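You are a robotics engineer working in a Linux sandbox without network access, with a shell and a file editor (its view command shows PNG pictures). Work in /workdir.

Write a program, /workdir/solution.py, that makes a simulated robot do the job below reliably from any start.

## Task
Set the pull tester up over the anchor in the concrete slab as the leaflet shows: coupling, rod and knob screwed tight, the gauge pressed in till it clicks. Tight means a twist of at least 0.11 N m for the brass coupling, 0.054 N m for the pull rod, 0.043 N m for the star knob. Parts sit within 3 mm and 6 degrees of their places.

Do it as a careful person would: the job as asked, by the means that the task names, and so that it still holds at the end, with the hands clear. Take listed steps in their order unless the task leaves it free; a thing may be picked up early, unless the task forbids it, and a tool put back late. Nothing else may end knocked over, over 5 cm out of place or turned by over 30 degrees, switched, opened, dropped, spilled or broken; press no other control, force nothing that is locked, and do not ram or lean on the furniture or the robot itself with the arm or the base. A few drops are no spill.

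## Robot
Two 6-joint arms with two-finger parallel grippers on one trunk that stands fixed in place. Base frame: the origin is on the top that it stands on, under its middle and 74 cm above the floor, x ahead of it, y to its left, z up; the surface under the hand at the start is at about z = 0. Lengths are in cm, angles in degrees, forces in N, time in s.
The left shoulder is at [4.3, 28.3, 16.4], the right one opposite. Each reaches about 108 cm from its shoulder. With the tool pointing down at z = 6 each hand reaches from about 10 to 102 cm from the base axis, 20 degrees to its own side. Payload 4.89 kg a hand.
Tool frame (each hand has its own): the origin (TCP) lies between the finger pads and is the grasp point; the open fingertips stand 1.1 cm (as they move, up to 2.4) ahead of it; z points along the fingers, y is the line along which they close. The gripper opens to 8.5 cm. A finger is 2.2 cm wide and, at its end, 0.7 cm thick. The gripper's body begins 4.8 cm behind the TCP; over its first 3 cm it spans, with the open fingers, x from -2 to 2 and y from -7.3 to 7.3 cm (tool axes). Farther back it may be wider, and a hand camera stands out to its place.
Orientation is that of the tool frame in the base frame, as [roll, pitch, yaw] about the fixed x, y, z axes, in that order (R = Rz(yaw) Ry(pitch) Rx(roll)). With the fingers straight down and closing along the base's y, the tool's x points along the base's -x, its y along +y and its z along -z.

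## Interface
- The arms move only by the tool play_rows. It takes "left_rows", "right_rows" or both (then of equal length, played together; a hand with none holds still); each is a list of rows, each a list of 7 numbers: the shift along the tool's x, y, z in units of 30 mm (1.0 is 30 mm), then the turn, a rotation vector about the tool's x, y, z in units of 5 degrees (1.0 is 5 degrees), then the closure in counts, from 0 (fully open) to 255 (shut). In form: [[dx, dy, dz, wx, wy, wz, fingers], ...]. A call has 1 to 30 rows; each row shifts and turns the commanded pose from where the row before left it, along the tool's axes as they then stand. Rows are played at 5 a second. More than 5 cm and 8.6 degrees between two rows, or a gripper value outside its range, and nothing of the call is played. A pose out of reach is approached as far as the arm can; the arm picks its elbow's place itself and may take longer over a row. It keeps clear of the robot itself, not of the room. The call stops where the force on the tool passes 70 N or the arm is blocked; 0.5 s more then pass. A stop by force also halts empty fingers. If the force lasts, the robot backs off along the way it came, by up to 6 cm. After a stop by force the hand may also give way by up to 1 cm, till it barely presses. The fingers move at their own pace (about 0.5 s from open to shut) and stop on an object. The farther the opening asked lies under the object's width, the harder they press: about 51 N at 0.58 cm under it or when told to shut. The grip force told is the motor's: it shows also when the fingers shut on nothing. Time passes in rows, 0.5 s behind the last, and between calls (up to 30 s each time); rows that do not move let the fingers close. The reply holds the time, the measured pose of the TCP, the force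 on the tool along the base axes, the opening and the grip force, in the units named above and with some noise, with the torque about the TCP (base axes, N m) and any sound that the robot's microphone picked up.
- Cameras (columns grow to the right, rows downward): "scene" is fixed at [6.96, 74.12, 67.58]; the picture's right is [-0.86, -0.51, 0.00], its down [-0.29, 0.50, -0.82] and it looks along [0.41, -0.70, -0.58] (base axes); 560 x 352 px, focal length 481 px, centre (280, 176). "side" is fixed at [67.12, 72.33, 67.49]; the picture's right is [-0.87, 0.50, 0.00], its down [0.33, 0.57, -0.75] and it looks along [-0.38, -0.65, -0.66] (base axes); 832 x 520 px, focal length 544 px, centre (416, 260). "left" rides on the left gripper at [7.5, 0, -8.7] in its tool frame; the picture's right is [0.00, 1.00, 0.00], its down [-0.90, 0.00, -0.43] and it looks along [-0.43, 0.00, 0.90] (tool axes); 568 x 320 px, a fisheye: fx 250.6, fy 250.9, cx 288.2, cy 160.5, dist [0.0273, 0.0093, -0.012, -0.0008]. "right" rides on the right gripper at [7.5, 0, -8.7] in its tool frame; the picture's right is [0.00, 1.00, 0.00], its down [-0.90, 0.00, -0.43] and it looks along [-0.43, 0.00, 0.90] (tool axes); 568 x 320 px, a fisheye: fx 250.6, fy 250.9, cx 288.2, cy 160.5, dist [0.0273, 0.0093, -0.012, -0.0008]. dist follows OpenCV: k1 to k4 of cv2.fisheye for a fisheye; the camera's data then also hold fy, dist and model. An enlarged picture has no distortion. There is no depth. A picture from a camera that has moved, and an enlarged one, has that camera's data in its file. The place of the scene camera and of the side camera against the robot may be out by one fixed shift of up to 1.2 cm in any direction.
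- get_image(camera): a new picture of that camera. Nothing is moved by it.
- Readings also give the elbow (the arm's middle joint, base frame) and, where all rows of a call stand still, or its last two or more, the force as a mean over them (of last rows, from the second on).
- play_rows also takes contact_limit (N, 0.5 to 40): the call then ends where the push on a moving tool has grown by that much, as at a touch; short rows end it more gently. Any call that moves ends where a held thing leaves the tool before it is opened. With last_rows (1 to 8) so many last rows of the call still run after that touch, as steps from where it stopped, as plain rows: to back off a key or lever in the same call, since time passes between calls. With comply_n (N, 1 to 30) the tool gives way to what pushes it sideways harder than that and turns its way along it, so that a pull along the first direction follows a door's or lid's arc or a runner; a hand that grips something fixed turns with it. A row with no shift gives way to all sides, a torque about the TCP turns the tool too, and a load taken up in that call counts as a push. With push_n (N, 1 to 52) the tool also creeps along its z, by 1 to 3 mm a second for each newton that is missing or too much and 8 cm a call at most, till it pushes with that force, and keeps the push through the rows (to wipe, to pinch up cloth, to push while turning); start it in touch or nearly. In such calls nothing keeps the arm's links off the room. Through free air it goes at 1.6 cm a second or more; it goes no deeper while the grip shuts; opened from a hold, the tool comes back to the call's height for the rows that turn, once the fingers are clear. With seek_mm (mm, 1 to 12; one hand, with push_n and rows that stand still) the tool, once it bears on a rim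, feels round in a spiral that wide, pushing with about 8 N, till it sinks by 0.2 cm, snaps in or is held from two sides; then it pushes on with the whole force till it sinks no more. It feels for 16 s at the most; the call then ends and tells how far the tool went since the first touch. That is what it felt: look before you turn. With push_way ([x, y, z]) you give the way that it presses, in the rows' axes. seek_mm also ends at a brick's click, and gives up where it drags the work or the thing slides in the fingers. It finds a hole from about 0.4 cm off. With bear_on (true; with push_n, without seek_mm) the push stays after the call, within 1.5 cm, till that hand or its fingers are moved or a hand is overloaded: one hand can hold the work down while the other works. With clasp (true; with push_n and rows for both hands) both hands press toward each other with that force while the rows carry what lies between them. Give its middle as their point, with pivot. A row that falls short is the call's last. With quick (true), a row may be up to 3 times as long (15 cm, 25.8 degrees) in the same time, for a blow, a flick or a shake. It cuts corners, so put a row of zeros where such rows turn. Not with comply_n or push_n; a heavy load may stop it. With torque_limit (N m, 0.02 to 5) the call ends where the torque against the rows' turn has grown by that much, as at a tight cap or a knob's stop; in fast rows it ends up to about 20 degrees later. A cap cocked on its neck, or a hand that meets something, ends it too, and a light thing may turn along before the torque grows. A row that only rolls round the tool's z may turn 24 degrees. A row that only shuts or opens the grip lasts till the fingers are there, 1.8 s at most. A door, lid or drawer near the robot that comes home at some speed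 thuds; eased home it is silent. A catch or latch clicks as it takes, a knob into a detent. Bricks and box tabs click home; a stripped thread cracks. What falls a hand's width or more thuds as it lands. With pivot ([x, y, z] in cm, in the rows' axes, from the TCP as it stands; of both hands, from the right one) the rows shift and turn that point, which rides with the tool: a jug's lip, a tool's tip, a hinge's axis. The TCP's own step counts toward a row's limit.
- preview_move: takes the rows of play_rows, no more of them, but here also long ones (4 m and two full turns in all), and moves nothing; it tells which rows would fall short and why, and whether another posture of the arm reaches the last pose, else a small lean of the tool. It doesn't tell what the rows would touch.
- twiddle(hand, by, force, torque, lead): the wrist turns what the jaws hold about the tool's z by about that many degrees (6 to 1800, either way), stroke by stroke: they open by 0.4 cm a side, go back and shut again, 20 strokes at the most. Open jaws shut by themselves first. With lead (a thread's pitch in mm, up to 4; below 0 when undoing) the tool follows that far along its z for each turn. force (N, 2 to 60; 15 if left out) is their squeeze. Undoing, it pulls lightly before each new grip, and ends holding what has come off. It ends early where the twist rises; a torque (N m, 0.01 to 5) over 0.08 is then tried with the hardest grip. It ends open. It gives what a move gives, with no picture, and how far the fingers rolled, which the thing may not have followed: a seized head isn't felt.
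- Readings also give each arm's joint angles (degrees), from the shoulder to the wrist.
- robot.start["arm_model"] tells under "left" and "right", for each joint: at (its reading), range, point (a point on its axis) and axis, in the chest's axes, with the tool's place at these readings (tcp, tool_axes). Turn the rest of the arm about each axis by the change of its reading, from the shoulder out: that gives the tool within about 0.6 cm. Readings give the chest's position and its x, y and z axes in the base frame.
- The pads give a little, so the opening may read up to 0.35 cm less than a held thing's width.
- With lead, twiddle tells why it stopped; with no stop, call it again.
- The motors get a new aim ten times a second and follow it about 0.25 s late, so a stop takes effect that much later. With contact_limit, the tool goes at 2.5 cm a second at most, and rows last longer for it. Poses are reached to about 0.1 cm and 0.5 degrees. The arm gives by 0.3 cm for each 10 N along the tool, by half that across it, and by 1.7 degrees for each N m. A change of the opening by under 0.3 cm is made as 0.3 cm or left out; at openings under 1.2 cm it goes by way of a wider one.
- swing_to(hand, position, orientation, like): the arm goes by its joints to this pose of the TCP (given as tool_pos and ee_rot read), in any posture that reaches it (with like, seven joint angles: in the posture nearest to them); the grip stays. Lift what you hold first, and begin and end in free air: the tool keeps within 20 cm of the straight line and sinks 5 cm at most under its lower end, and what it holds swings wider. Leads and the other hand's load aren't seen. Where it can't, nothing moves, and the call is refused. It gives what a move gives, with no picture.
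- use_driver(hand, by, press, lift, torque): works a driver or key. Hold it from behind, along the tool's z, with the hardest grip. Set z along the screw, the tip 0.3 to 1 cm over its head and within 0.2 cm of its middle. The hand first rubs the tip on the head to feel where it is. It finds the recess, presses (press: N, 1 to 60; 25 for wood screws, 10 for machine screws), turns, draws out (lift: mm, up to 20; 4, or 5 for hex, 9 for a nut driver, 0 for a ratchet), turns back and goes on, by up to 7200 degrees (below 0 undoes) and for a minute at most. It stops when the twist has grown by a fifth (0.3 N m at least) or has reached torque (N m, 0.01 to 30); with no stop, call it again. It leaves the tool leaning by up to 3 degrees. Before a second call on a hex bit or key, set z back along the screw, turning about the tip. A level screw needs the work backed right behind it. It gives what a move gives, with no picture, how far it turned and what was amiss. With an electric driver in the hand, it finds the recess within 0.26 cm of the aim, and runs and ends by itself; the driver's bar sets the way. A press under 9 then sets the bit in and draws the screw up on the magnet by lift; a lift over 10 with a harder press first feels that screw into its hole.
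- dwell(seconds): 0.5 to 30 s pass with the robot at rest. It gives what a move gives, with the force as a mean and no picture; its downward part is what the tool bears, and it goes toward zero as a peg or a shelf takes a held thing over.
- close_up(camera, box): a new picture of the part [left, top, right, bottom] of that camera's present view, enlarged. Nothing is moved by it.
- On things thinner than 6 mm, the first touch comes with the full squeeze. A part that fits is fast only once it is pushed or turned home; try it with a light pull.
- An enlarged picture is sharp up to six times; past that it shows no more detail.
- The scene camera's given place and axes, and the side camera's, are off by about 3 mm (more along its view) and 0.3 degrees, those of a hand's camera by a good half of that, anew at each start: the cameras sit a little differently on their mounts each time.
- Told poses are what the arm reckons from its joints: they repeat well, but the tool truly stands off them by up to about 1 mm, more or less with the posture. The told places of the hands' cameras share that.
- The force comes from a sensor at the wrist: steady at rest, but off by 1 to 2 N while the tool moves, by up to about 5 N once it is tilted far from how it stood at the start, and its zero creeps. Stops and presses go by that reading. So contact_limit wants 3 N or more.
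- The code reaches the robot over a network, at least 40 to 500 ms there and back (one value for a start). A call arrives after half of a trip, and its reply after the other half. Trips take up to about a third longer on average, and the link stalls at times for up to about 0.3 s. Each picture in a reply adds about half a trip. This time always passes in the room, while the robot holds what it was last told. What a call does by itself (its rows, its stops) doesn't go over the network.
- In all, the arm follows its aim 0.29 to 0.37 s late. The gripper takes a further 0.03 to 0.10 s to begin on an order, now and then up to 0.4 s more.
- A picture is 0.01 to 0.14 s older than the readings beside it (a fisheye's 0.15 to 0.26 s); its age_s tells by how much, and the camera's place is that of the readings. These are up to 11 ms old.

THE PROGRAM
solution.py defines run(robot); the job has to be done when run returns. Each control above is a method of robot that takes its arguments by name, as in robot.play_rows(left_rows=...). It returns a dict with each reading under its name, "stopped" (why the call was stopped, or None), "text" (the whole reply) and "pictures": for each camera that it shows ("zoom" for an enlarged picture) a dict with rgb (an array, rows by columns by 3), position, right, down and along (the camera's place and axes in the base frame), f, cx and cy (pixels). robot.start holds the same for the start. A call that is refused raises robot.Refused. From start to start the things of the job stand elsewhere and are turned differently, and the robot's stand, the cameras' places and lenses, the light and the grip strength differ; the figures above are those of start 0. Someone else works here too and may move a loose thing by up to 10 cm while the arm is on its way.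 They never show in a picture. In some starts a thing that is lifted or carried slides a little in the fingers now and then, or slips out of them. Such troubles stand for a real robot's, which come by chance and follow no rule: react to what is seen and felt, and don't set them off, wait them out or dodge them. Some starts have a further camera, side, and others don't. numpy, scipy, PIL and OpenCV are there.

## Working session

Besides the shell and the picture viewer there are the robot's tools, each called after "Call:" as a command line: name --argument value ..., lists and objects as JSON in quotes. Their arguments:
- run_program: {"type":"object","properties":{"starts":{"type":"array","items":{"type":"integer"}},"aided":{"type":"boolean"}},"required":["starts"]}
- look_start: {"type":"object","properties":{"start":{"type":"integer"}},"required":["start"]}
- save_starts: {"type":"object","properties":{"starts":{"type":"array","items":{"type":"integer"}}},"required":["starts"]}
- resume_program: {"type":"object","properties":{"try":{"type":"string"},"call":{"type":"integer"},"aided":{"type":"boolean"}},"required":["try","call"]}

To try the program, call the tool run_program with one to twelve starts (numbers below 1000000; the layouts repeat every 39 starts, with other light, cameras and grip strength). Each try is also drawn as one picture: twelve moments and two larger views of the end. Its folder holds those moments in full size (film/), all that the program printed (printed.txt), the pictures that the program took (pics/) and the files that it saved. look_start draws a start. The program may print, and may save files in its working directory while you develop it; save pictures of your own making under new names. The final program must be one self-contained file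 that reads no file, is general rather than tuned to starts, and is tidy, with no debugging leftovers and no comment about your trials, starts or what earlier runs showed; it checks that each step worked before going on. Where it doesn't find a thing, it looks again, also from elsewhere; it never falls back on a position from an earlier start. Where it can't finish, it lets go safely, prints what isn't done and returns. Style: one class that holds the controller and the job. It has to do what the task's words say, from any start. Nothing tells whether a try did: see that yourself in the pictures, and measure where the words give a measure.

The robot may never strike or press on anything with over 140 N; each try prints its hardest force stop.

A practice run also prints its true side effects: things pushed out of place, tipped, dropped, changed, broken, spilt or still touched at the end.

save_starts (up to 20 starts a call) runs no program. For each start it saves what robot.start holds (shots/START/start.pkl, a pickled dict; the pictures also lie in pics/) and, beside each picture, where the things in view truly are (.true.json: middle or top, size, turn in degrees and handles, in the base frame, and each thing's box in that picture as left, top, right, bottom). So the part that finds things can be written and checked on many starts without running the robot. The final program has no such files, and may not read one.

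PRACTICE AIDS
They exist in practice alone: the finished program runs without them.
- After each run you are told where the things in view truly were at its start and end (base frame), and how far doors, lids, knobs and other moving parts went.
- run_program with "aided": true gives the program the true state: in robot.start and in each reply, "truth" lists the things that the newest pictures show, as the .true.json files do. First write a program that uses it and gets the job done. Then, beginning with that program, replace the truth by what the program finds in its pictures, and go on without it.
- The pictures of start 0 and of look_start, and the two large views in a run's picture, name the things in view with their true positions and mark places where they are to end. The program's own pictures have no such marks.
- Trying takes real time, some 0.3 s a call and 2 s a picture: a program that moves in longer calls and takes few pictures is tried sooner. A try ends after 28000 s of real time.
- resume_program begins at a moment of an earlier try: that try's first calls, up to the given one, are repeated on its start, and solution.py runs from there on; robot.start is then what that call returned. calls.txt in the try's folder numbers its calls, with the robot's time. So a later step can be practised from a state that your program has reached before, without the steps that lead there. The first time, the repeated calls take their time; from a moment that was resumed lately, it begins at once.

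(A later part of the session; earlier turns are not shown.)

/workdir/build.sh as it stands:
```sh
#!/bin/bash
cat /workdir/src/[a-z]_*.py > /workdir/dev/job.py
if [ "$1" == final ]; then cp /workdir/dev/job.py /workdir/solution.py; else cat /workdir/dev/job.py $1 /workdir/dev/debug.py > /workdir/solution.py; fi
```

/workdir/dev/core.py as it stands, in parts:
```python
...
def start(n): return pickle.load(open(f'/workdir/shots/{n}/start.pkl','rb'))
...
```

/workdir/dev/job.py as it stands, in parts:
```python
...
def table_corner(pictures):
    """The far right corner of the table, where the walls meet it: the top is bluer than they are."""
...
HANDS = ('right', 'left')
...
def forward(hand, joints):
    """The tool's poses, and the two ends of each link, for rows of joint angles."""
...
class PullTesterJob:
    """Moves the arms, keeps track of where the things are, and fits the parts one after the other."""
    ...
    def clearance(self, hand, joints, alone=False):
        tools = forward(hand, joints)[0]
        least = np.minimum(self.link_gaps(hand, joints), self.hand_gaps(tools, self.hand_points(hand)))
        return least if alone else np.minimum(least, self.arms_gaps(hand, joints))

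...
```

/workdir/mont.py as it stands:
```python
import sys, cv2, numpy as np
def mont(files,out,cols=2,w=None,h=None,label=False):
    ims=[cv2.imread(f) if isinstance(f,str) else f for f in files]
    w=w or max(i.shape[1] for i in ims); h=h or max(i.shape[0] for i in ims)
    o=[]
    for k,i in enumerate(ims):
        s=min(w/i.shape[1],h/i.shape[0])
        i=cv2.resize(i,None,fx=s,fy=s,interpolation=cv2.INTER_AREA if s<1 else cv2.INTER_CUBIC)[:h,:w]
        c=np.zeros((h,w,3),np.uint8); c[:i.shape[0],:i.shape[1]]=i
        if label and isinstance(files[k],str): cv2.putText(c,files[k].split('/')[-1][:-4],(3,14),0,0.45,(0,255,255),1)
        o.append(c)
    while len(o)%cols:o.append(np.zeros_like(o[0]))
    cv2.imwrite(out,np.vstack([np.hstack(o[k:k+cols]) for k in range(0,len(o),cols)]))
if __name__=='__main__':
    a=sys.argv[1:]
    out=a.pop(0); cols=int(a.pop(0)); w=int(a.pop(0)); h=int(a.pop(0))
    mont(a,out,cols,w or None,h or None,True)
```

```bash
cd /workdir; head -40 runs/035_start29/travel.txt; echo ...; tail -42 runs/035_start29/travel.txt | head -24; cat runs/035_start29/log.txt | head
```

```text
travel 3 right [ 49. -20.  35.] [14.  6. 81. 72. 96. 16.] R [10.  0. 88. 88. 90. 10.] L [-0.  2. 86. 88. 90. -0.] [-28.  -51.5  68.5  75. ]
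   go right [14.  6. 81. 72. 96. 16.] [1.2 2.1] True
travel 5 left [ 33. -26.  36.] [54. 38. 36. 67. 80. 54.] R [14.  6. 81. 72. 96. 16.] L [-0.  2. 86. 88. 90. -0.] [-28.  -51.5  68.5  75. ]
   go right [ 0. -5. 45. 40. 90.  0.] [2.2 1.1] False
   go right [  0. -20.  70.  50.  90.   0.] [2.2 1.1] False
   !! the left arm has no free way
travel 5 left [ 25. -30.  36.] [ 68.  48.  18.  58. 100. -51.] R [14.  6. 81. 72. 96. 16.] L [-0.  2. 86. 88. 90. -0.] [-28.  -51.5  68.5  75. ]
   go right [ 0. -5. 45. 40. 90.  0.] [2.2 1.1] False
   go right [  0. -20.  70.  50.  90.   0.] [2.2 1.1] False
   !! the left arm has no free way
travel 5 left [ 23. -28.  36.] [ 70.  35.  42.  75. 102. -80.] R [14.  6. 81. 72. 96. 16.] L [-0.  2. 86. 88. 90. -0.] [-28.  -51.5  68.5  75. ]
   go right [ 0. -5. 45. 40. 90.  0.] [2.2 1.1] False
   !! the left arm has no free way
travel 5 left [ 32. -23.  36.] [53. 27. 55. 80. 78. 82.] R [14.  6. 81. 72. 96. 16.] L [-0.  2. 86. 88. 90. -0.] [-28.  -51.5  68.5  75. ]
   go right [ 0. -5. 45. 40. 90.  0.] [2.2 1.1] True
   go left [  0. -20.  70.  50.  90.   0.] [3. 3.] True
   go right [  0. -20.  70.  50.  90.   0.] [1.1 1.1] True
   go left [  0. -20.  70.  50.  90.   0.] [3. 3.] True
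   !! the left arm has no free way
travel 20 left [ 17. -26.  36.] [65. 27. 54. 76. 79. 65.] R [ -0. -20.  70.  50.  90.  -0.] L [  0. -20.  70.  50.  90.   0.] [-28.  -51.5  68.5  75. ]
   !! the left arm has no free way
travel 20 left [ 16. -28.  36.] [68. 37. 37. 64. 82. 38.] R [ -0. -20.  70.  50.  90.  -0.] L [  0. -20.  70.  50.  90.   0.] [-28.  -51.5  68.5  75. ]
   !! the left arm has no free way
travel 20 left [ 14. -30.  36.] [72. 46. 20. 54. 87. 12.] R [ -0. -20.  70.  50.  90.  -0.] L [  0. -20.  70.  50.  90.   0.] [-28.  -51.5  68.5  75. ]
   go right [ 0. -5. 45. 40. 90.  0.] [1.2 1.1] True
   !! the left arm has no free way
travel 23 left [  9. -30.  36.] [ 80.  43.  27.  60.  98. -40.] R [ 0. -5. 45. 40. 90.  0.] L [  0. -20.  70.  50.  90.   0.] [-28.  -51.5  68.5  75. ]
   go right [  0. -20.  70.  50.  90.   0.] [1.1 1.1] True
   go left [  0. -20.  70.  50.  90.   0.] [3. 3.] True
   go right [  0. -20.  70.  50.  90.   0.] [1.2 1.1] True
   go left [  0. -20.  70.  50.  90.   0.] [3. 3.] True
   !! the left arm has no free way
travel 30 right [19.  0. 35.] [53.  2. 85. 67. 86. 23.] R [  0. -20.  70.  50.  90.   0.] L [  0. -20.  70.  50.  90.   0.] [-28.  -51.5  68.5  75. ]
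   go right [53.  2. 85. 67. 86. 23.] [1.  2.5] False
   !! the right arm has no free way
travel 30 right [19.  0. 35.] [54.  2. 85. 66. 88. -7.] R [  0. -20.  70.  50.  90.   0.] L [  0. -20.  70.  50.  90.   0.] [-28.  -51.5  68.5  75. ]
   go right [54.  2. 85. 66. 88. -7.] [1.  2.8] False
   !! the right arm has no free way
travel 30 right [16.  1. 35.] [58.  1. 86. 68. 89. 29.] R [  0. -20.  70.  50.  90.   0.] L [  0. -20.  70.  50.  90.   0.] [-28.  -51.5  68.5  75. ]
   go right [58.  1. 86. 68. 89. 29.] [1.  2.3] False
...
travel 357 right [27. 16. 30.] [ 60.  24.  66.  77.  97. 151.] R [  0. -20.  70.  50.  90.   0.] L [-25.  -5.  45.  40.  90.   0.] [-28.  -51.5  68.5  75. ]
   go left [ 90. -20.  70.  50.  90.   0.] [3. 3.] True
   go right [ 60.  24.  66.  77.  97. 151.] [1. 3.] False
   go right [  0. -20.  70.  50.  90.   0.] [1.  1.1] True
   go left [  0. -20.  70.  50.  90.   0.] [3. 3.] True
   go right [  0. -20.  70.  50.  90.   0.] [1.1 1.1] True
   go left [ 90. -20.  70.  50.  90.   0.] [3. 3.] True
   go right [ 60.  24.  66.  77.  97. 151.] [1.2 3. ] False
   !! the right arm has no free way
travel 377 right [25. 12. 18.] [  60.   23.   85.   91.   97. -147.] R [ -0. -20.  70.  50.  90.  -0.] L [ 90. -20.  70.  50.  90.   0.] [-28.  -51.5  68.5  75. ]
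   go right [  60.   23.   85.   91.   97. -147.] [1.2 3. ] False
   !! the right arm has no free way
travel 377 right [27. 10. 18.] [  52.   18.   92.   96.   85. -158.] R [ -0. -20.  70.  50.  90.  -0.] L [ 90. -20.  70.  50.  90.   0.] [-28.  -51.5  68.5  75. ]
   go right [  52.   18.   92.   96.   85. -158.] [1.2 3. ] False
   !! the right arm has no free way
travel 377 right [27.  8. 18.] [  45.   10.  104.  107.   74. -168.] R [ -0. -20.  70.  50.  90.  -0.] L [ 90. -20.  70.  50.  90.   0.] [-28.  -51.5  68.5  75. ]
   go right [  45.   10.  104.  107.   74. -168.] [1.2 3. ] False
   !! the right arm has no free way
travel 377 right [24. 11. 18.] [  60.   15.   96.  104.   96. -149.] R [ -0. -20.  70.  50.  90.  -0.] L [ 90. -20.  70.  50.  90.   0.] [-28.  -51.5  68.5  75. ]
   go right [  60.   15.   96.  104.   96. -149.] [1.2 3. ] False
   go right [  0. -20.  70.  50.  90.   0.] [1.2 1.1] True
   go left [  0. -20.  70.  50.  90.   0.] [3. 3.] True
   go right [  0. -20.  70.  50.  90.   0.] [1.  1.1] True
   go left [ 60. -20.  70.  50.  90.   0.] [3. 3.] True
survey  t0 #0
 candidates slab  <52.75 47.57 0.00 t0 y19>0.19  
 candidates slab  <27.01 10.50 0.00 t0 y-1>0.53  
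 candidates rod_holder  <32.48 -16.45 0.00 t0 y4>0.59  
 candidates leg_holder  <25.07 39.38 0.00 t0 y-6>0.50  
 candidates leaflet  <54.63 35.48 -0.00 t0 y-7>0.51  
 calibrate_camera left v19+6  [0.00 0.00 0.00][0.05 -0.07 0.06]<26.98 10.49 0.00 t0 y-0> 
 calibrate_camera right !! the right camera can not see the slab
calls done; cpu 154
```

```bash
cd /workdir && grep -n -B14 '!!' runs/035_start25/travel.txt | cut -c1-200 | head -60; grep -n -B8 -A6 'no free way' runs/035_start25/log.txt | cut -c1-200 | head -60
```

```text
136-   go left [ 16. -21. 136. 109. 113.  17.] [2.7 3. ] True
137-travel 736 left [39. 37. 14.] [ -7.   4. 115.  86.  99.  31.] R [30. -5. 45. 40. 90. -0.] L [ 16. -21. 136. 109. 113.  17.] [-28. -54.  69.  75.]
138-   go left [ -7.   4. 115.  86.  99.  31.] [3. 3.] True
139-travel 739 left [31. 36. 10.] [-15. -24. 145. 112.  94. -24.] R [30. -5. 45. 40. 90. -0.] L [ -7.   4. 115.  86.  99.  31.] [-28. -54.  69.  75.]
140-   go left [-15. -24. 145. 112.  94. -24.] [3. 3.] True
141-travel 757 left [27. 10. 26.] [ 33. -13. 113.  90.  87.  18.] R [30. -5. 45. 40. 90. -0.] L [-15. -29. 142. 104.  94. -25.] [-28. -54.  69.  75.]
142-   go left [ 33. -13. 113.  90.  87.  18.] [3.  2.6] True
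143-travel 784 left [23.  9. 28.] [ 49. -25. 124. 112. 102. -14.] R [30. -5. 45. 40. 90. -0.] L [ 33. -11. 114.  94.  87.  18.] [-28. -54.  69.  75.]
144-   go left [ 49. -25. 124. 112. 102. -14.] [3. 3.] True
145-travel 786 left [33. 12. 27.] [ 17.  -9. 108.  83.  72. -45.] R [30. -5. 45. 40. 90. -0.] L [ 49. -25. 123. 112. 102. -14.] [-28. -54.  69.  75.]
146-   go left [ 17.  -9. 108.  83.  72. -45.] [3. 3.] True
147-travel 789 left [ 12. -21.  16.] [ 66.  19.  97. 118.  76. -84.] R [30. -5. 45. 40. 90. -0.] L [ 17.  -9. 108.  83.  72. -45.] [-28. -54.  69.  75.]
148-   go left [ 66.  19.  97. 118.  76. -84.] [3. 3.] True
149-travel 795 left [  3. -24.  13.] [  89.   37.   72.   92.  114. -120.] R [30. -5. 45. 40. 90. -0.] L [ 66.  20.  97. 118.  75. -84.] [-28. -54.  69.  75.]
150:   !! the left arm has no free way
151-travel 795 left [  8. -23.  15.] [  80.   34.   72.   91.  100. -158.] R [30. -5. 45. 40. 90. -0.] L [ 66.  20.  97. 118.  75. -84.] [-28. -54.  69.  75.]
152:   !! the left arm has no free way
153-travel 795 left [  2. -21.  12.] [  94.   32.   87.  109.  123. -119.] R [30. -5. 45. 40. 90. -0.] L [ 66.  20.  97. 118.  75. -84.] [-28. -54.  69.  75.]
154:   !! the left arm has no free way
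155-travel 795 left [  3. -23.  13.] [ 91.  29.  91. 121. 120. -26.] R [30. -5. 45. 40. 90. -0.] L [ 66.  20.  97. 118.  75. -84.] [-28. -54.  69.  75.]
156-   go left [  0. -20.  70.  50.  90.   0.] [3. 3.] True
157-   go right [  0. -20.  70.  50.  90.   0.] [1.9 3. ] True
158-   go left [  0. -20.  70.  50.  90.   0.] [3. 3.] True
159-   go right [30. -5. 45. 40. 90.  0.] [3.  1.9] True
160:   !! the left arm has no free way
161-travel 808 left [ 12. -24.  10.] [ 73.  29.  91. 119.  90.  -5.] R [30. -5. 45. 40. 90.  0.] L [  0. -20.  70.  50.  90.  -0.] [-28. -54.  69.  75.]
162-   go left [  0. -20.  70.  50.  90.   0.] [3. 3.] True
163-   go right [  0. -20.  70.  50.  90.   0.] [1.9 3. ] True
164-   go left [  0. -20.  70.  50.  90.   0.] [3. 3.] True
165-   go right [30. -5. 45. 40. 90.  0.] [3.  1.9] True
166:   !! the left arm has no free way
167-travel 819 left [ 15. -23.  15.] [ 64.  25.  87. 107.  73. -55.] R [30. -5. 45. 40. 90. -0.] L [  0. -20.  70.  50.  90.   0.] [-28. -54.  69.  75.]
168-   go left [ 64.  25.  87. 107.  73. -55.] [3. 3.] True
169-travel 824 left [  5. -23.  15.] [ 87.  28.  89. 119. 114.  -3.] R [30. -5. 45. 40. 90. -0.] L [ 64.  26.  87. 107.  73. -55.] [-28. -54.  69.  75.]
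170:   !! the left arm has no free way
171-travel 824 left [  3. -23.  13.] [ 91.  29.  91. 122. 120. -26.] R [30. -5. 45. 40. 90. -0.] L [ 64.  26.  87. 107.  73. -55.] [-28. -54.  69.  75.]
172:   !! the left arm has no free way
173-travel 824 left [ 11. -20.  16.] [ 75.  16. 105. 135.  94.  14.] R [30. -5. 45. 40. 90. -0.] L [ 64.  26.  87. 107.  73. -55.] [-28. -54.  69.  75.]
174:   !! the left arm has no free way
175-travel 824 left [  3. -26.  12.] [ 92.  40.  72.  97. 122. -18.] R [30. -5. 45. 40. 90. -0.] L [ 64.  26.  87. 107.  73. -55.] [-28. -54.  69.  75.]
176-   go left [  0. -20.  70.  50.  90.   0.] [3. 3.] True
177-   go right [  0. -20.  70.  50.  90.   0.] [2. 3.] True
178-   go left [  0. -20.  70.  50.  90.   0.] [3. 3.] True
179:   !! the left arm has no free way
180-travel 834 left [ 12. -24.  10.] [  73.   29.   91.  119.   90. -140.] R [  0. -20.  70.  50.  90.  -0.] L [ -0. -20.  70.  50.  90.   0.] [-28. -54.  69.  75.]
181-   go right [30. -5. 45. 40. 90.  0.] [3.  1.9] True
182-   go left [  0. -20.  70.  50.  90.   0.] [3. 3.] True
183-   go right [  0. -20.  70.  50.  90.   0.] [1.9 3. ] True
184-   go left [  0. -20.  70.  50.  90.   0.] [3. 3.] True
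185-   go right [30. -5. 45. 40. 90.  0.] [3.  1.9] True
186:   !! the left arm has no free way
187-travel 847 left [ 15. -23.  15.] [ 64.  25.  87. 107.  73. -55.] R [30. -5. 45. 40. 90. -0.] L [  0. -20.  70.  50.  90.   1.] [-28. -54.  69.  75.]
188-   go left [ 64.  25.  87. 107.  73. -55.] [3. 3.] True
189-travel 852 left [  5. -23.  15.] [ 87.  28.  89. 119. 114.  -3.] R [30. -5. 45. 40. 90. -0.] L [ 64.  25.  88. 107.  73. -55.] [-28. -54.  69.  75.]
190:   !! the left arm has no free way
191-travel 852 left [  3. -23.  13.] [ 91.  29.  91. 122. 120. -26.] R [30. -5. 45. 40. 90. -0.] L [ 64.  25.  88. 107.  73. -55.] [-28. -54.  69.  75.]
192:   !! the left arm has no free way
193-travel 852 left [  3. -26.  12.] [ 92.  40.  72.  97. 122. -18.] R [30. -5. 45. 40. 90. -0.] L [ 64.  25.  88. 107.  73. -55.] [-28. -54.  69.  75.]
194:   !! the left arm has no free way
195-travel 852 left [  8. -23.  15.] [ 83.  24.  92. 121. 107.  21.] R [30. -5. 45. 40. 90. -0.] L [ 64.  25.  88. 107.  73. -55.] [-28. -54.  69.  75.]
85-  check_grip left v71+1 True  <-0.22 -0.02 3.97 t171 y165> 
86-  check_grip left v72+1 True  <-0.22 -0.02 3.97 t171 y165> 
87-  #248 l cont5 p[27.40 10.40 16.37] F[0.33 -0.11 4.01] w4.25 TOUCH 
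88- examine bridge v73+2 True <27.00 10.54 12.46 t0 y-0> m0.79 
89-install cell t789 #256
90- examine cell v75+1 True <11.81 -23.68 -0.02 t0 y102> m0.83 
91- plan cell @<27.01 10.52 14.62 t0 y-90> 50  l cost1.3 lean0 g<0.00 0.00 2.35 t180 y-0> sp1.3 st8.0 lift[0.00 0.00 10.00]  
92- pick cell t808 #262
93: pick cell !! the left arm has no free way
94- recover  t819 #266
95- examine cell v76+1 True <11.78 -23.67 -0.01 t0 y102> m0.84 
96- plan cell @<27.01 10.52 14.62 t0 y-90> 50  l cost2.0 lean0 g<0.00 0.00 2.35 t180 y-135> sp1.3 st8.0 lift[0.00 0.00 10.00]  
97- pick cell t834 #271
98: pick cell !! the left arm has no free way
99- recover  t847 #276
100- examine cell v77+1 True <11.77 -23.67 -0.03 t0 y102> m0.83 
101- plan cell @<27.01 10.52 14.62 t0 y-90> 50  l cost3.8 lean0 g<-0.25 0.43 2.35 t180 y-60> sp1.3 st8.0 lift[0.00 -0.00 10.00]  cpu8
102- pick cell t865 #282
103: pick cell !! the left arm has no free way
104- recover  t883 #286
105- examine cell v78+1 True <11.77 -23.69 -0.03 t0 y102> m0.84 
106- plan cell @<27.01 10.52 14.62 t0 y-90> 50  r cost3.9 lean45 g<1.06 0.00 2.46 t135 y180> sp1.3 st12.0 lift[-0.80 3.74 9.24]  cpu6
107- pick cell t898 #291
108-  confirm cell v79+1 <11.81 -23.72 -0.03 t0 y102>  
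109- put right t928 #299
```

```bash
cd /workdir && n=$(grep -n "slipped" runs/035_start23/log.txt | head -1 | cut -d: -f1); sed -n "$((n-8)),$((n+48))p" runs/035_start23/log.txt | cut -c1-210; cat dev/h.py; cat dev/show.py
```

```text
 examine leg v63+2 True <29.20 15.20 6.97 t0 y-168> m0.80 
install leg t725 #235
 examine leg v65+2 True <31.31 47.39 0.00 t0 y-98> m0.84 
 plan leg @<29.24 5.85 7.00 t0 y0> 50  l cost0.1 lean0 g<0.00 0.00 5.30 t180 y-45> sp1.3 st5.0 lift[0.00 0.00 8.00]  
 pick leg t731 #239
  confirm leg v67+1 <31.31 47.37 0.00 t0 y-98>  
 put left t748 #247
  #248 l  p[33.22 26.24 14.81] F[-0.10 -0.30 0.60] w0.0 the held thing left the tool; the commanded pose is now the  
 put left !! the leg slipped out of the fingers
 recover  t751 #248
 candidates leg  <35.64 19.22 7.45 t85 y100>0.28  
 examine leg v71+2 False <35.64 19.22 7.45 t85 y100> m0.26<35.74 19.57 7.66 t90 y89> 
 examine leg v73+2 False <40.17 8.44 7.28 t58 y180> m0.46 
 examine leg v75+2 False <29.24 19.45 7.60 t91 y-117> m0.40<29.58 21.44 0.38 t37 y-132> 
 candidates leg  <35.46 19.42 7.51 t90 y-93>0.30  
 examine leg v77+2 False <29.47 22.39 6.30 t171 y19> m0.35<35.02 21.81 1.06 t90 y90> 
 candidates leg  <35.14 21.57 1.49 t96 y78>0.27  
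 examine leg v94+2 False <35.14 21.57 1.49 t96 y78> m0.44<34.72 21.46 0.55 t91 y-90> 
 examine leg v96+2 False <29.30 14.87 7.05 t4 y3> m0.26<23.33 10.91 6.10 t54 y147> 
 examine leg v98+2 False <37.10 9.94 7.08 t6 y138> m0.17<40.37 12.06 7.38 t62 y-122> 
 candidates leg  <36.96 10.21 7.07 t5 y-40>0.26  cpu7
 examine leg v115+1 False <3.59 -33.80 0.00 t0 y63> m0.35<3.42 -34.25 2.44 t7 y42> 
 recover  t955 #360
 candidates leg  <28.87 21.74 6.34 t174 y13>0.29  
 examine leg v119+2 False <28.87 21.74 6.34 t174 y13> m0.41<28.87 21.89 2.23 t103 y-14> 
 examine leg v121+2 False <32.91 21.65 6.24 t167 y-58> m0.39<28.88 21.77 1.06 t90 y-90> 
 examine leg v123+2 False <22.52 19.14 7.66 t92 y94> m0.35<33.60 21.61 2.05 t99 y-82> 
 candidates leg  <33.03 21.74 6.27 t168 y-23>0.29  
 examine leg v125+2 False <29.40 14.87 7.05 t4 y-108> m0.27<24.50 19.62 7.82 t91 y-5> 
 examine leg v127+2 False <37.68 10.13 7.08 t6 y84> m0.17<40.39 17.33 8.72 t104 y-20> 
 candidates leg  <28.96 21.49 2.31 t106 y110>0.27  
 examine leg v144+2 False <28.96 21.49 2.31 t106 y110> m0.38<33.35 19.36 7.08 t88 y-91> 
 candidates leg  <15.09 38.80 0.88 t90 y10>0.38  cpu7
 examine leg v161+2 True <15.06 38.87 0.75 t91 y11> m0.76 
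 plan leg @<29.24 5.85 7.00 t0 y0> 50  None  
 plan leg @<45.50 -9.50 0.00 t0 y0> 60  None  
 plan leg @<42.33 -9.50 0.89 t90 y0> 155  None  cpu6
 plan leg @<42.33 -9.50 0.98 t91 y180> 180  None  cpu6
 drag_out leg t1111 #461
 drag_out leg !! no hand gets at the leg
 recover  t1111 #461
 examine leg v163+2 True <15.15 38.85 0.92 t91 y11> m0.82 
 plan leg @<29.24 5.85 7.00 t0 y0> 50  None  
 plan leg @<45.50 -9.50 0.00 t0 y0> 60  None  
 plan leg @<42.33 -9.50 0.89 t90 y0> 155  None  cpu7
 plan leg @<42.33 -9.50 0.97 t91 y180> 180  None  cpu7
 drag_out leg t1132 #465
 drag_out leg !! no hand gets at the leg
 recover  t1132 #465
 examine leg v165+2 True <15.11 38.87 0.82 t90 y11> m0.76 
 plan leg @<29.24 5.85 7.00 t0 y0> 50  None  
 plan leg @<45.50 -9.50 0.00 t0 y0> 60  None  
 plan leg @<42.33 -9.50 0.89 t90 y0> 155  None  cpu6
 plan leg @<42.33 -9.50 0.89 t90 y0> 180  None  cpu6
 drag_out leg t1153 #469
 drag_out leg !! no hand gets at the leg
 recover  t1153 #469
from core import *
class R: pass
def state(run,idx,call=None):
    """job as it stood at view idx of a run"""
    n=int(run.split('start')[1]); rb=R()
    rb.start=start(n if os.path.exists(f'/workdir/shots/{n}/start.pkl') else n%39 if os.path.exists(f'/workdir/shots/{n%39}/start.pkl') else 0); J=PullTesterJob(rb); J.floor=0.0
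    S=shots(run)
    for t,(k,P) in zip(J.things,S[idx]['things']): t.pose=P; t.shape=M[k]
    sl=J.slab.pose[:3,3]; J.room=np.array([[-28,sl[1]-63.5-0.5,0],[sl[0]+41.5+0.5,75,130.]])
    if call:
        J.state=[s for m,_,_,s in calls(run) if m<=call][-1]
    return J
def why(J,thing,place,leans):
    o=grasps(thing.shape); o=chosen(o,np.isin(o.lean,leans)); tools=thing.pose@o.pose; C={}
    for i in np.nonzero(tools[:,2,2]<-0.4)[0][::1]:
        w=o.width[i]
        for h in HANDS:
            if np.isnan(solve(h,tools[i])).any(): r='ik'
            elif J.hand_gaps(tools[i][None],hand_skin(round(10*(w+0.8))))[0]<0.03: r='hand'
            elif J.link_gaps(h,solve(h,tools[i]),w)[0]<0: r='link'
            elif J.way_out(h,tools[i],-tools[i][:3,2],w+0.8,())[1]==np.inf: r='out'
            elif C.get((h,o.lean[i],'noplace'),0)+C.get((h,o.lean[i],'OK'),0)>12: continue
            else: r='OK' if J.placing(h,thing,inverse(o.pose[i]),w,place) else 'noplace'
            C[h,o.lean[i],r]=C.get((h,o.lean[i],r),0)+1
    print({f'{a[0]}{b}{c}':v for (a,b,c),v in sorted(C.items())})
def fake(J):
    J.state=dict(J.state)
    def follow(hand,rows):
        T=forward(hand,rows[-1])[0][0]; J.state[hand+'_joint angles']=np.insert(rows[-1],2,0); J.state[hand+'_tool_pos']=T[:3,3]; J.state[hand+'_ee_rot']=Rotation.from_matrix(T[:3,:3]).as_euler('xyz',degrees=True)
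        print('   follow',hand,len(rows),rows[-1].round(),'maxz',forward(hand,rows)[0][:,2,3].max().round())
    J.follow=follow
def comps(J,hand,j): return dict(link=J.link_gaps(hand,j)[0].round(2),hand=J.hand_gaps(forward(hand,j)[0],J.hand_points(hand))[0].round(2),arms=J.arms_gaps(hand,j)[0].round(2))
def trial(J,hand,pose,then):
    try: J.travel(hand,pose,then); print('  ok')
    except RuntimeError as e: print('  ',e,'start',J.joints(hand).round(),comps(J,hand,J.joints(hand)),'goal',solve(hand,pose)[0].round(),comps(J,hand,solve(hand,pose)[0]),'other',J.joints(OTHER[hand]).round())
from core import *
# show.py RUN cols size idx... ; overlay with 'o' as last argument
S=shots(sys.argv[1]); cols,sz=int(sys.argv[2]),int(sys.argv[3]); over=sys.argv[-1]=='o'; ims=[]
for i in map(int,sys.argv[4:len(sys.argv)-over]):
    v=unpack(S[i]); nxt=next((d for d in S[i+1:] if any(a[1] is not b[1] and (a[1] is None or b[1] is None or not np.array_equal(a[1],b[1])) for a,b in zip(d['things'],S[i]['things']))),S[i])
    items=[(M[k],P) for k,P in nxt['things'] if P is not None and not(v.load and k==v.load[0])]+([(M[v.load[0]],v.tool@v.load[1])] if v.load else [])
    im=draw(v,items if over else [],joined([NOTHING]+[placed(s.solids,P) for s,P in items]),size=sz); cv2.putText(im,f"{i} {v.tag}",(4,14),0,0.45,(0,255,255),1); ims.append(im)
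mont(ims,'/workdir/v/a.png',cols,sz,sz)
```

View /workdir/runs/035_start23/film.png

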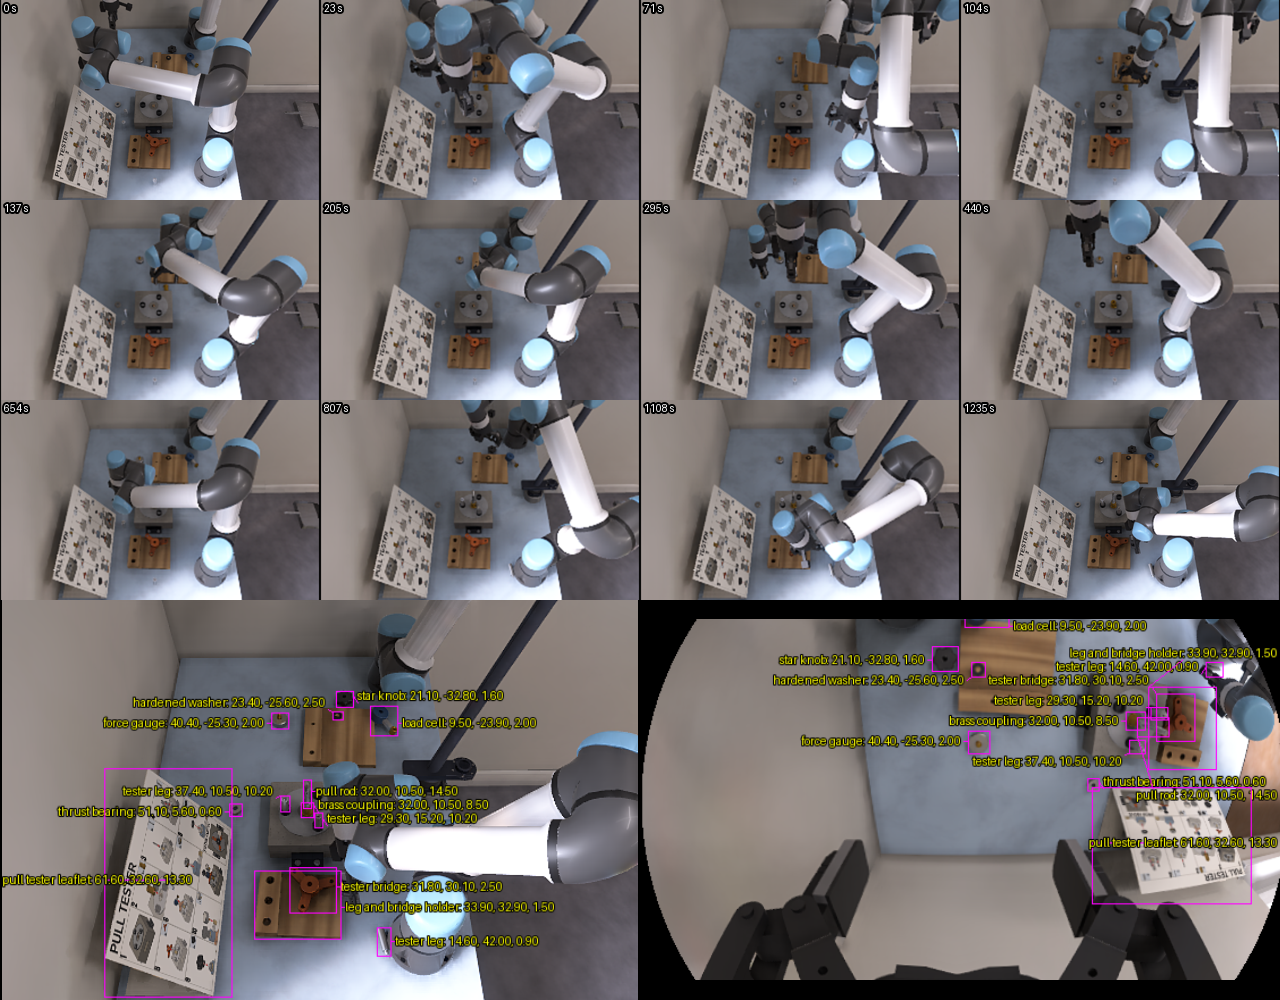

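Call:
save_starts --starts '[20,21,22,23,24,25,26,27,28,29]'

```text
shots/20: start.pkl, pics/000_scene.true.json, pics/000_right.true.json, pics/000_left.true.json, pics/000_side.true.json
shots/21: start.pkl, pics/000_scene.true.json, pics/000_right.true.json, pics/000_left.true.json, pics/000_side.true.json
shots/22: start.pkl, pics/000_scene.true.json, pics/000_right.true.json, pics/000_left.true.json, pics/000_side.true.json
shots/23: start.pkl, pics/000_scene.true.json, pics/000_right.true.json, pics/000_left.true.json, pics/000_side.true.json
shots/24: start.pkl, pics/000_scene.true.json, pics/000_right.true.json, pics/000_left.true.json, pics/000_side.true.json
shots/25: start.pkl, pics/000_scene.true.json, pics/000_right.true.json, pics/000_left.true.json, pics/000_side.true.json
shots/26: start.pkl, pics/000_scene.true.json, pics/000_right.true.json, pics/000_left.true.json, pics/000_side.true.json
shots/27: start.pkl, pics/000_scene.true.json, pics/000_right.true.json, pics/000_left.true.json, pics/000_side.true.json
shots/28: start.pkl, pics/000_scene.true.json, pics/000_right.true.json, pics/000_left.true.json, pics/000_side.true.json
shots/29: start.pkl, pics/000_scene.true.json, pics/000_right.true.json, pics/000_left.true.json, pics/000_side.true.json
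```

```bash
cd /workdir && sed -n 60,120p dev/core.py; ls shots | tr '\n' ' '; head -1 runs/035_start23/travel.txt
```

```text
def survey(n):
    D=pickle.load(open(sorted(glob.glob(f'/workdir/runs/*_start{n}/survey.pkl'))[-1],'rb')); return [fat(v) for v in D['views']],D
NAMES={'brass coupling':'coupling','force gauge':'gauge','gauge holder':'rod_holder','hardened washer':'washer','leg and bridge holder':'leg_holder','load cell':'cell','pull rod':'rod','pull tester leaflet':'leaflet','star knob':'knob','tester bridge':'bridge','tester leg':'leg','thrust bearing':'bearing'}
def truths(n):
    out={}
    for f in glob.glob(f'/workdir/shots/{n}/pics/*.true.json'):
        for t in json.load(open(f))['things']:
            if t['name'] in NAMES: out[(NAMES[t['name']],tuple(t['centre']))]=t
    return [Record(kind=k[0],centre=np.array(k[1]),yaw=t['yaw'],tilt=t['tilt']) for k,t in sorted(out.items())]
def start(n): return pickle.load(open(f'/workdir/shots/{n}/start.pkl','rb'))
def true_pose(t):
    sh=M[t.kind]; yaw=t.yaw+(90 if t.kind in('bridge','rod_holder','leg_holder','leaflet') else 0)
    P=upright(t.centre,yaw)@shift(-sh.middle)
    if t.kind=='bridge': P=shift(-1.35*heading(t.yaw))@P
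    return P
def grid(room,step):
    far,right=room[1,0],room[0,1]
    return np.stack(np.meshgrid(np.arange(far-70,far-8,step),np.arange(right+12,right+112,step),[0.]),-1).reshape(-1,3)
def rundir(run): return sorted(glob.glob(f'/workdir/runs/{run}*'))[-1]
def shots(run):
    out=[]; f=open(rundir(run)+'/views.pkl','rb')
    while True:
        try: d=pickle.load(f)
        except EOFError: return out
        out.append(d)
def unpack(d): return fat(dict(d,rgb=cv2.imdecode(d['rgb'],1)))
def calls(run):
    out=[]; f=open(rundir(run)+'/calls.pkl','rb')
    while True:
        try: out.append(pickle.load(f))
        except EOFError: return out

def upright(origin, yaw=0.0): return shift(origin) @ turn(Z, yaw)
0 1 10 11 12 13 14 15 16 17 18 19 2 20 21 22 23 24 25 26 27 28 29 3 4 5 6 7 8 9 travel 3 right [ 54. -28.  36.] [ 1.  6. 80. 73. 90.  1.] R [ 7. -3. 91. 88. 90.  7.] L [16.  7. 81. 88. 90. 16.] [-28.  -54.   73.5  75. ]
```

```bash
cd /workdir && ./build.sh && cat > dev/t40.py <<'EOF'
from core import *
for n in range(30):
    s=start(n); print(n,table_corner([s['pictures'][c] for c in ('scene',*HANDS)]),[table_corner([s['pictures'][c]]) for c in ('scene',*HANDS)])
s=start(29); 
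mont([s['pictures'][c]['rgb'][:,:,::-1] for c in ('scene','right','left')],'/workdir/v/a.png',2,700,440)
EOF
cd dev && python t40.py | sed 's/np.float64//g'
```

```text
0 ((73.5), (-63.5)) [((74.0), (-64.0)), ((73.0), (-63.0)), ((72.5), (-63.0))]
1 ((73.5), (-58.5)) [((73.0), (-60.5)), ((73.0), (-58.0)), ((73.5), (-58.5))]
2 ((73.5), (-63.5)) [((74.0), (-63.5)), ((73.5), (-63.5)), ((73.0), (-63.0))]
3 ((73.5), (-53.0)) [((65.5), (-82.5)), ((73.5), (-53.5)), ((73.0), (-53.0))]
4 ((68.5), (-68.5)) [((68.5), (-69.0)), ((68.0), (-68.0)), ((68.5), (-68.0))]
5 ((68.0), (-58.5)) [((68.5), (-58.5)), ((68.0), (-58.5)), ((68.0), (-59.0))]
6 ((63.5), (-63.5)) [((63.5), (-63.5)), ((63.0), (-63.0)), ((63.5), (-64.0))]
7 ((68.0), (-63.5)) [((71.5), (-63.0)), ((68.5), (-63.5)), ((68.0), (-63.5))]
8 ((63.0), (-63.5)) [((63.0), (-63.5)), ((63.0), (-63.5)), ((63.5), (-63.5))]
9 ((73.5), (-69.0)) [((74.0), (-69.5)), ((73.5), (-68.5)), ((73.5), (-68.5))]
10 ((63.5), (-63.5)) [((63.5), (-49.5)), ((63.0), (-63.5)), ((63.0), (-63.0))]
11 ((73.5), (-53.5)) [((73.5), (-53.5)), ((73.5), (-53.5)), ((73.5), (-52.5))]
12 ((73.0), (-63.0)) [((73.0), (-62.5)), ((73.5), (-63.0)), ((73.5), (-63.5))]
13 ((73.5), (-63.5)) [((73.0), (-63.5)), ((73.0), (-63.0)), ((73.5), (-64.5))]
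14 ((73.5), (-58.5)) [((73.5), (-58.5)), ((73.0), (-58.0)), ((73.5), (-58.5))]
15 ((73.5), (-69.5)) [((73.5), (-70.0)), ((73.0), (-69.0)), ((73.0), (-69.5))]
16 ((73.0), (-54.0)) [((73.0), (-54.0)), ((73.5), (-53.5)), ((73.0), (-53.0))]
17 ((73.5), (-64.0)) [((73.5), (-64.5)), ((73.0), (-63.5)), ((73.5), (-63.5))]
18 ((74.5), (-73.5)) [((75.0), (-73.5)), ((74.5), (-73.5)), ((73.5), (-74.0))]
19 ((73.5), (-58.5)) [((74.0), (-59.5)), ((73.0), (-58.0)), ((73.5), (-58.5))]
20 ((73.0), (-53.5)) [((69.5), (-53.5)), ((73.0), (-53.5)), ((73.5), (-53.5))]
21 ((73.5), (-64.0)) [((74.5), (-65.0)), ((73.5), (-63.5)), ((73.0), (-64.0))]
22 ((73.5), (-64.0)) [((74.5), (-64.0)), ((72.5), (-63.5)), ((73.5), (-65.0))]
23 ((73.0), (-53.5)) [((55.5), (-53.0)), ((73.0), (-53.5)), ((73.0), (-53.5))]
24 ((74.0), (-54.0)) [((74.5), (-54.0)), ((73.5), (-54.0)), ((73.5), (-54.0))]
25 ((68.5), (-53.5)) [((68.5), (-54.0)), ((68.5), (-53.0)), ((68.5), (-53.5))]
26 ((73.0), (-53.0)) [((72.5), (-52.5)), ((73.0), (-53.0)), ((73.5), (-82.5))]
27 ((73.0), (-63.5)) [((73.0), (-62.0)), ((73.0), (-63.5)), ((73.0), (-64.0))]
28 ((68.0), (-58.5)) [((67.5), (-58.5)), ((68.0), (-58.5)), ((68.5), (-58.5))]
29 ((68.0), (-51.0)) [((68.5), (-51.0)), ((68.0), (-53.5)), ((68.0), (-53.5))]
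```

View /workdir/v/a.png

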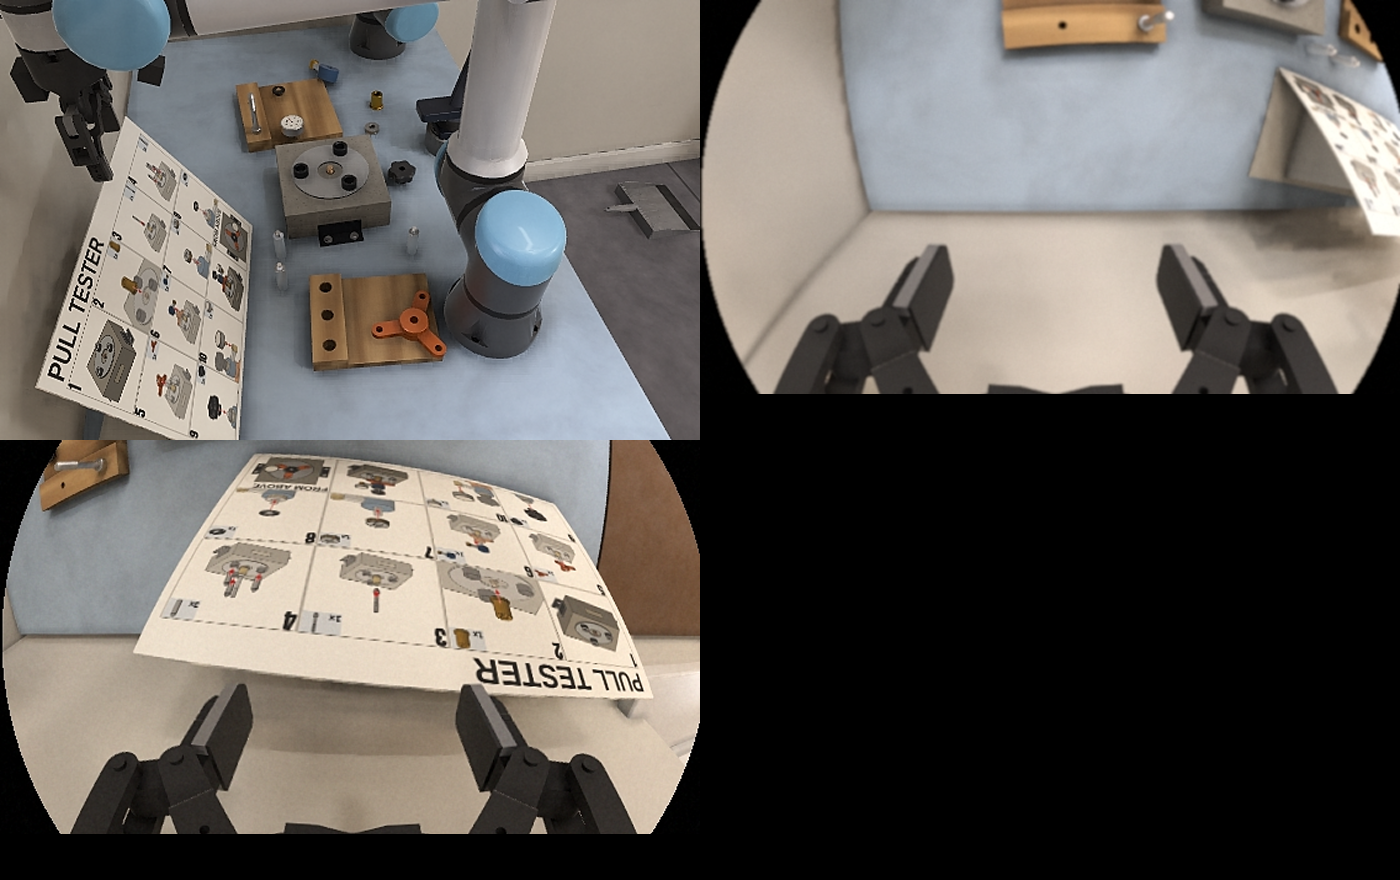

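Call:
save_starts --starts '[42,50,55,59,62,63,64,65,68,98,101,102,103,104,107,146,185,224,49,46]'

```text
shots/42: start.pkl, pics/000_scene.true.json, pics/000_right.true.json, pics/000_left.true.json, pics/000_side.true.json
shots/50: start.pkl, pics/000_scene.true.json, pics/000_right.true.json, pics/000_left.true.json, pics/000_side.true.json
shots/55: start.pkl, pics/000_scene.true.json, pics/000_right.true.json, pics/000_left.true.json, pics/000_side.true.json
shots/59: start.pkl, pics/000_scene.true.json, pics/000_right.true.json, pics/000_left.true.json, pics/000_side.true.json
shots/62: start.pkl, pics/000_scene.true.json, pics/000_right.true.json, pics/000_left.true.json, pics/000_side.true.json
shots/63: start.pkl, pics/000_scene.true.json, pics/000_right.true.json, pics/000_left.true.json, pics/000_side.true.json
shots/64: start.pkl, pics/000_scene.true.json, pics/000_right.true.json, pics/000_left.true.json, pics/000_side.true.json
shots/65: start.pkl, pics/000_scene.true.json, pics/000_right.true.json, pics/000_left.true.json, pics/000_side.true.json
shots/68: start.pkl, pics/000_scene.true.json, pics/000_right.true.json, pics/000_left.true.json, pics/000_side.true.json
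shots/98: start.pkl, pics/000_scene.true.json, pics/000_right.true.json, pics/000_left.true.json, pics/000_side.true.json
shots/101: start.pkl, pics/000_scene.true.json, pics/000_right.true.json, pics/000_left.true.json, pics/000_side.true.json
shots/102: start.pkl, pics/000_scene.true.json, pics/000_right.true.json, pics/000_left.true.json, pics/000_side.true.json
shots/103: start.pkl, pics/000_scene.true.json, pics/000_right.true.json, pics/000_left.true.json, pics/000_side.true.json
shots/104: start.pkl, pics/000_scene.true.json, pics/000_right.true.json, pics/000_left.true.json, pics/000_side.true.json
shots/107: start.pkl, pics/000_scene.true.json, pics/000_right.true.json, pics/000_left.true.json, pics/000_side.true.json
shots/146: start.pkl, pics/000_scene.true.json, pics/000_right.true.json, pics/000_left.true.json, pics/000_side.true.json
shots/185: start.pkl, pics/000_scene.true.json, pics/000_right.true.json, pics/000_left.true.json, pics/000_side.true.json
shots/224: start.pkl, pics/000_scene.true.json, pics/000_right.true.json, pics/000_left.true.json, pics/000_side.true.json
shots/49: start.pkl, pics/000_scene.true.json, pics/000_right.true.json, pics/000_left.true.json, pics/000_side.true.json
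shots/46: start.pkl, pics/000_scene.true.json, pics/000_right.true.json, pics/000_left.true.json, pics/000_side.true.json
```

```bash
cd /workdir/dev && cat > t41.py <<'EOF'
from core import *
ns=sorted(int(d) for d in os.listdir('/workdir/shots'))
E={k:[] for k in('all','hands','right','median')}
for n in ns:
    s=start(n); P=s['pictures']; e=dict(all=table_corner([P[c] for c in ('scene',*HANDS)]),hands=table_corner([P[c] for c in HANDS]),right=table_corner([P['right']]),median=np.median([table_corner([P[c]]) for c in ('scene',*HANDS)],0))
    t=np.round((np.median(list(e.values()),0)-(3.5,1.5))/5)*5+(3.5,1.5)
    for k in e: E[k].append(np.array(e[k])-t)
for k in E: a=np.array(E[k]); print(k,a.min(0),a.max(0),a.std(0))
class R: pass
rb=R(); rb.start=start(25); J=PullTesterJob(rb); print(J.room)
for lift,bend in ((-20,0),(-5,-40),(3,-60),(3,-70),(8,-70),(0,-20)):
    P=np.array([(sw,lift,lift+90+bend,90+2*lift+bend,90,0) for sw in (0,30,-25,60,90)],float)
    print(lift,bend,forward('right',P)[0][0,:3,3],J.clearance('right',P,True),J.clearance('left',P,True))
EOF
python t41.py
```

```text
all [-1. -1.] [1.  2.5] [0.344 0.488]
hands [-0.5 -0.5] [0.5 0.5] [0.269 0.308]
right [-1.  -0.5] [1.  0.5] [0.318 0.283]
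median [-0.5 -1.5] [1.  0.5] [0.303 0.408]
[[-28. -54.   0.]
 [ 69.  75. 130.]]
-20 0 [ 31.493 -28.6    57.334] [ 3.    -3.534 -1.507 -8.488 -9.936] [3. 3. 3. 3. 3.]
-5 -40 [ 37.493 -28.6    64.567] [ 3.     1.882 -4.043  0.892  0.896] [3. 3. 3. 3. 3.]
3 -60 [ 41.265 -28.6    66.355] [  3.      3.     -5.637   3.    -11.327] [  3.      3.      3.      3.    -11.327]
3 -70 [ 35.408 -28.6    69.874] [ 3.     3.    -3.162  3.     3.   ] [3. 3. 3. 3. 3.]
8 -70 [ 44.956 -28.6    66.   ] [  3.      3.     -7.197   3.    -25.743] [  3.      3.      3.      3.    -25.743]
0 -20 [ 52.836 -28.6    48.107] [  3.      3.    -10.527   3.     -0.743] [ 3.     3.     3.     3.    -0.743]
```

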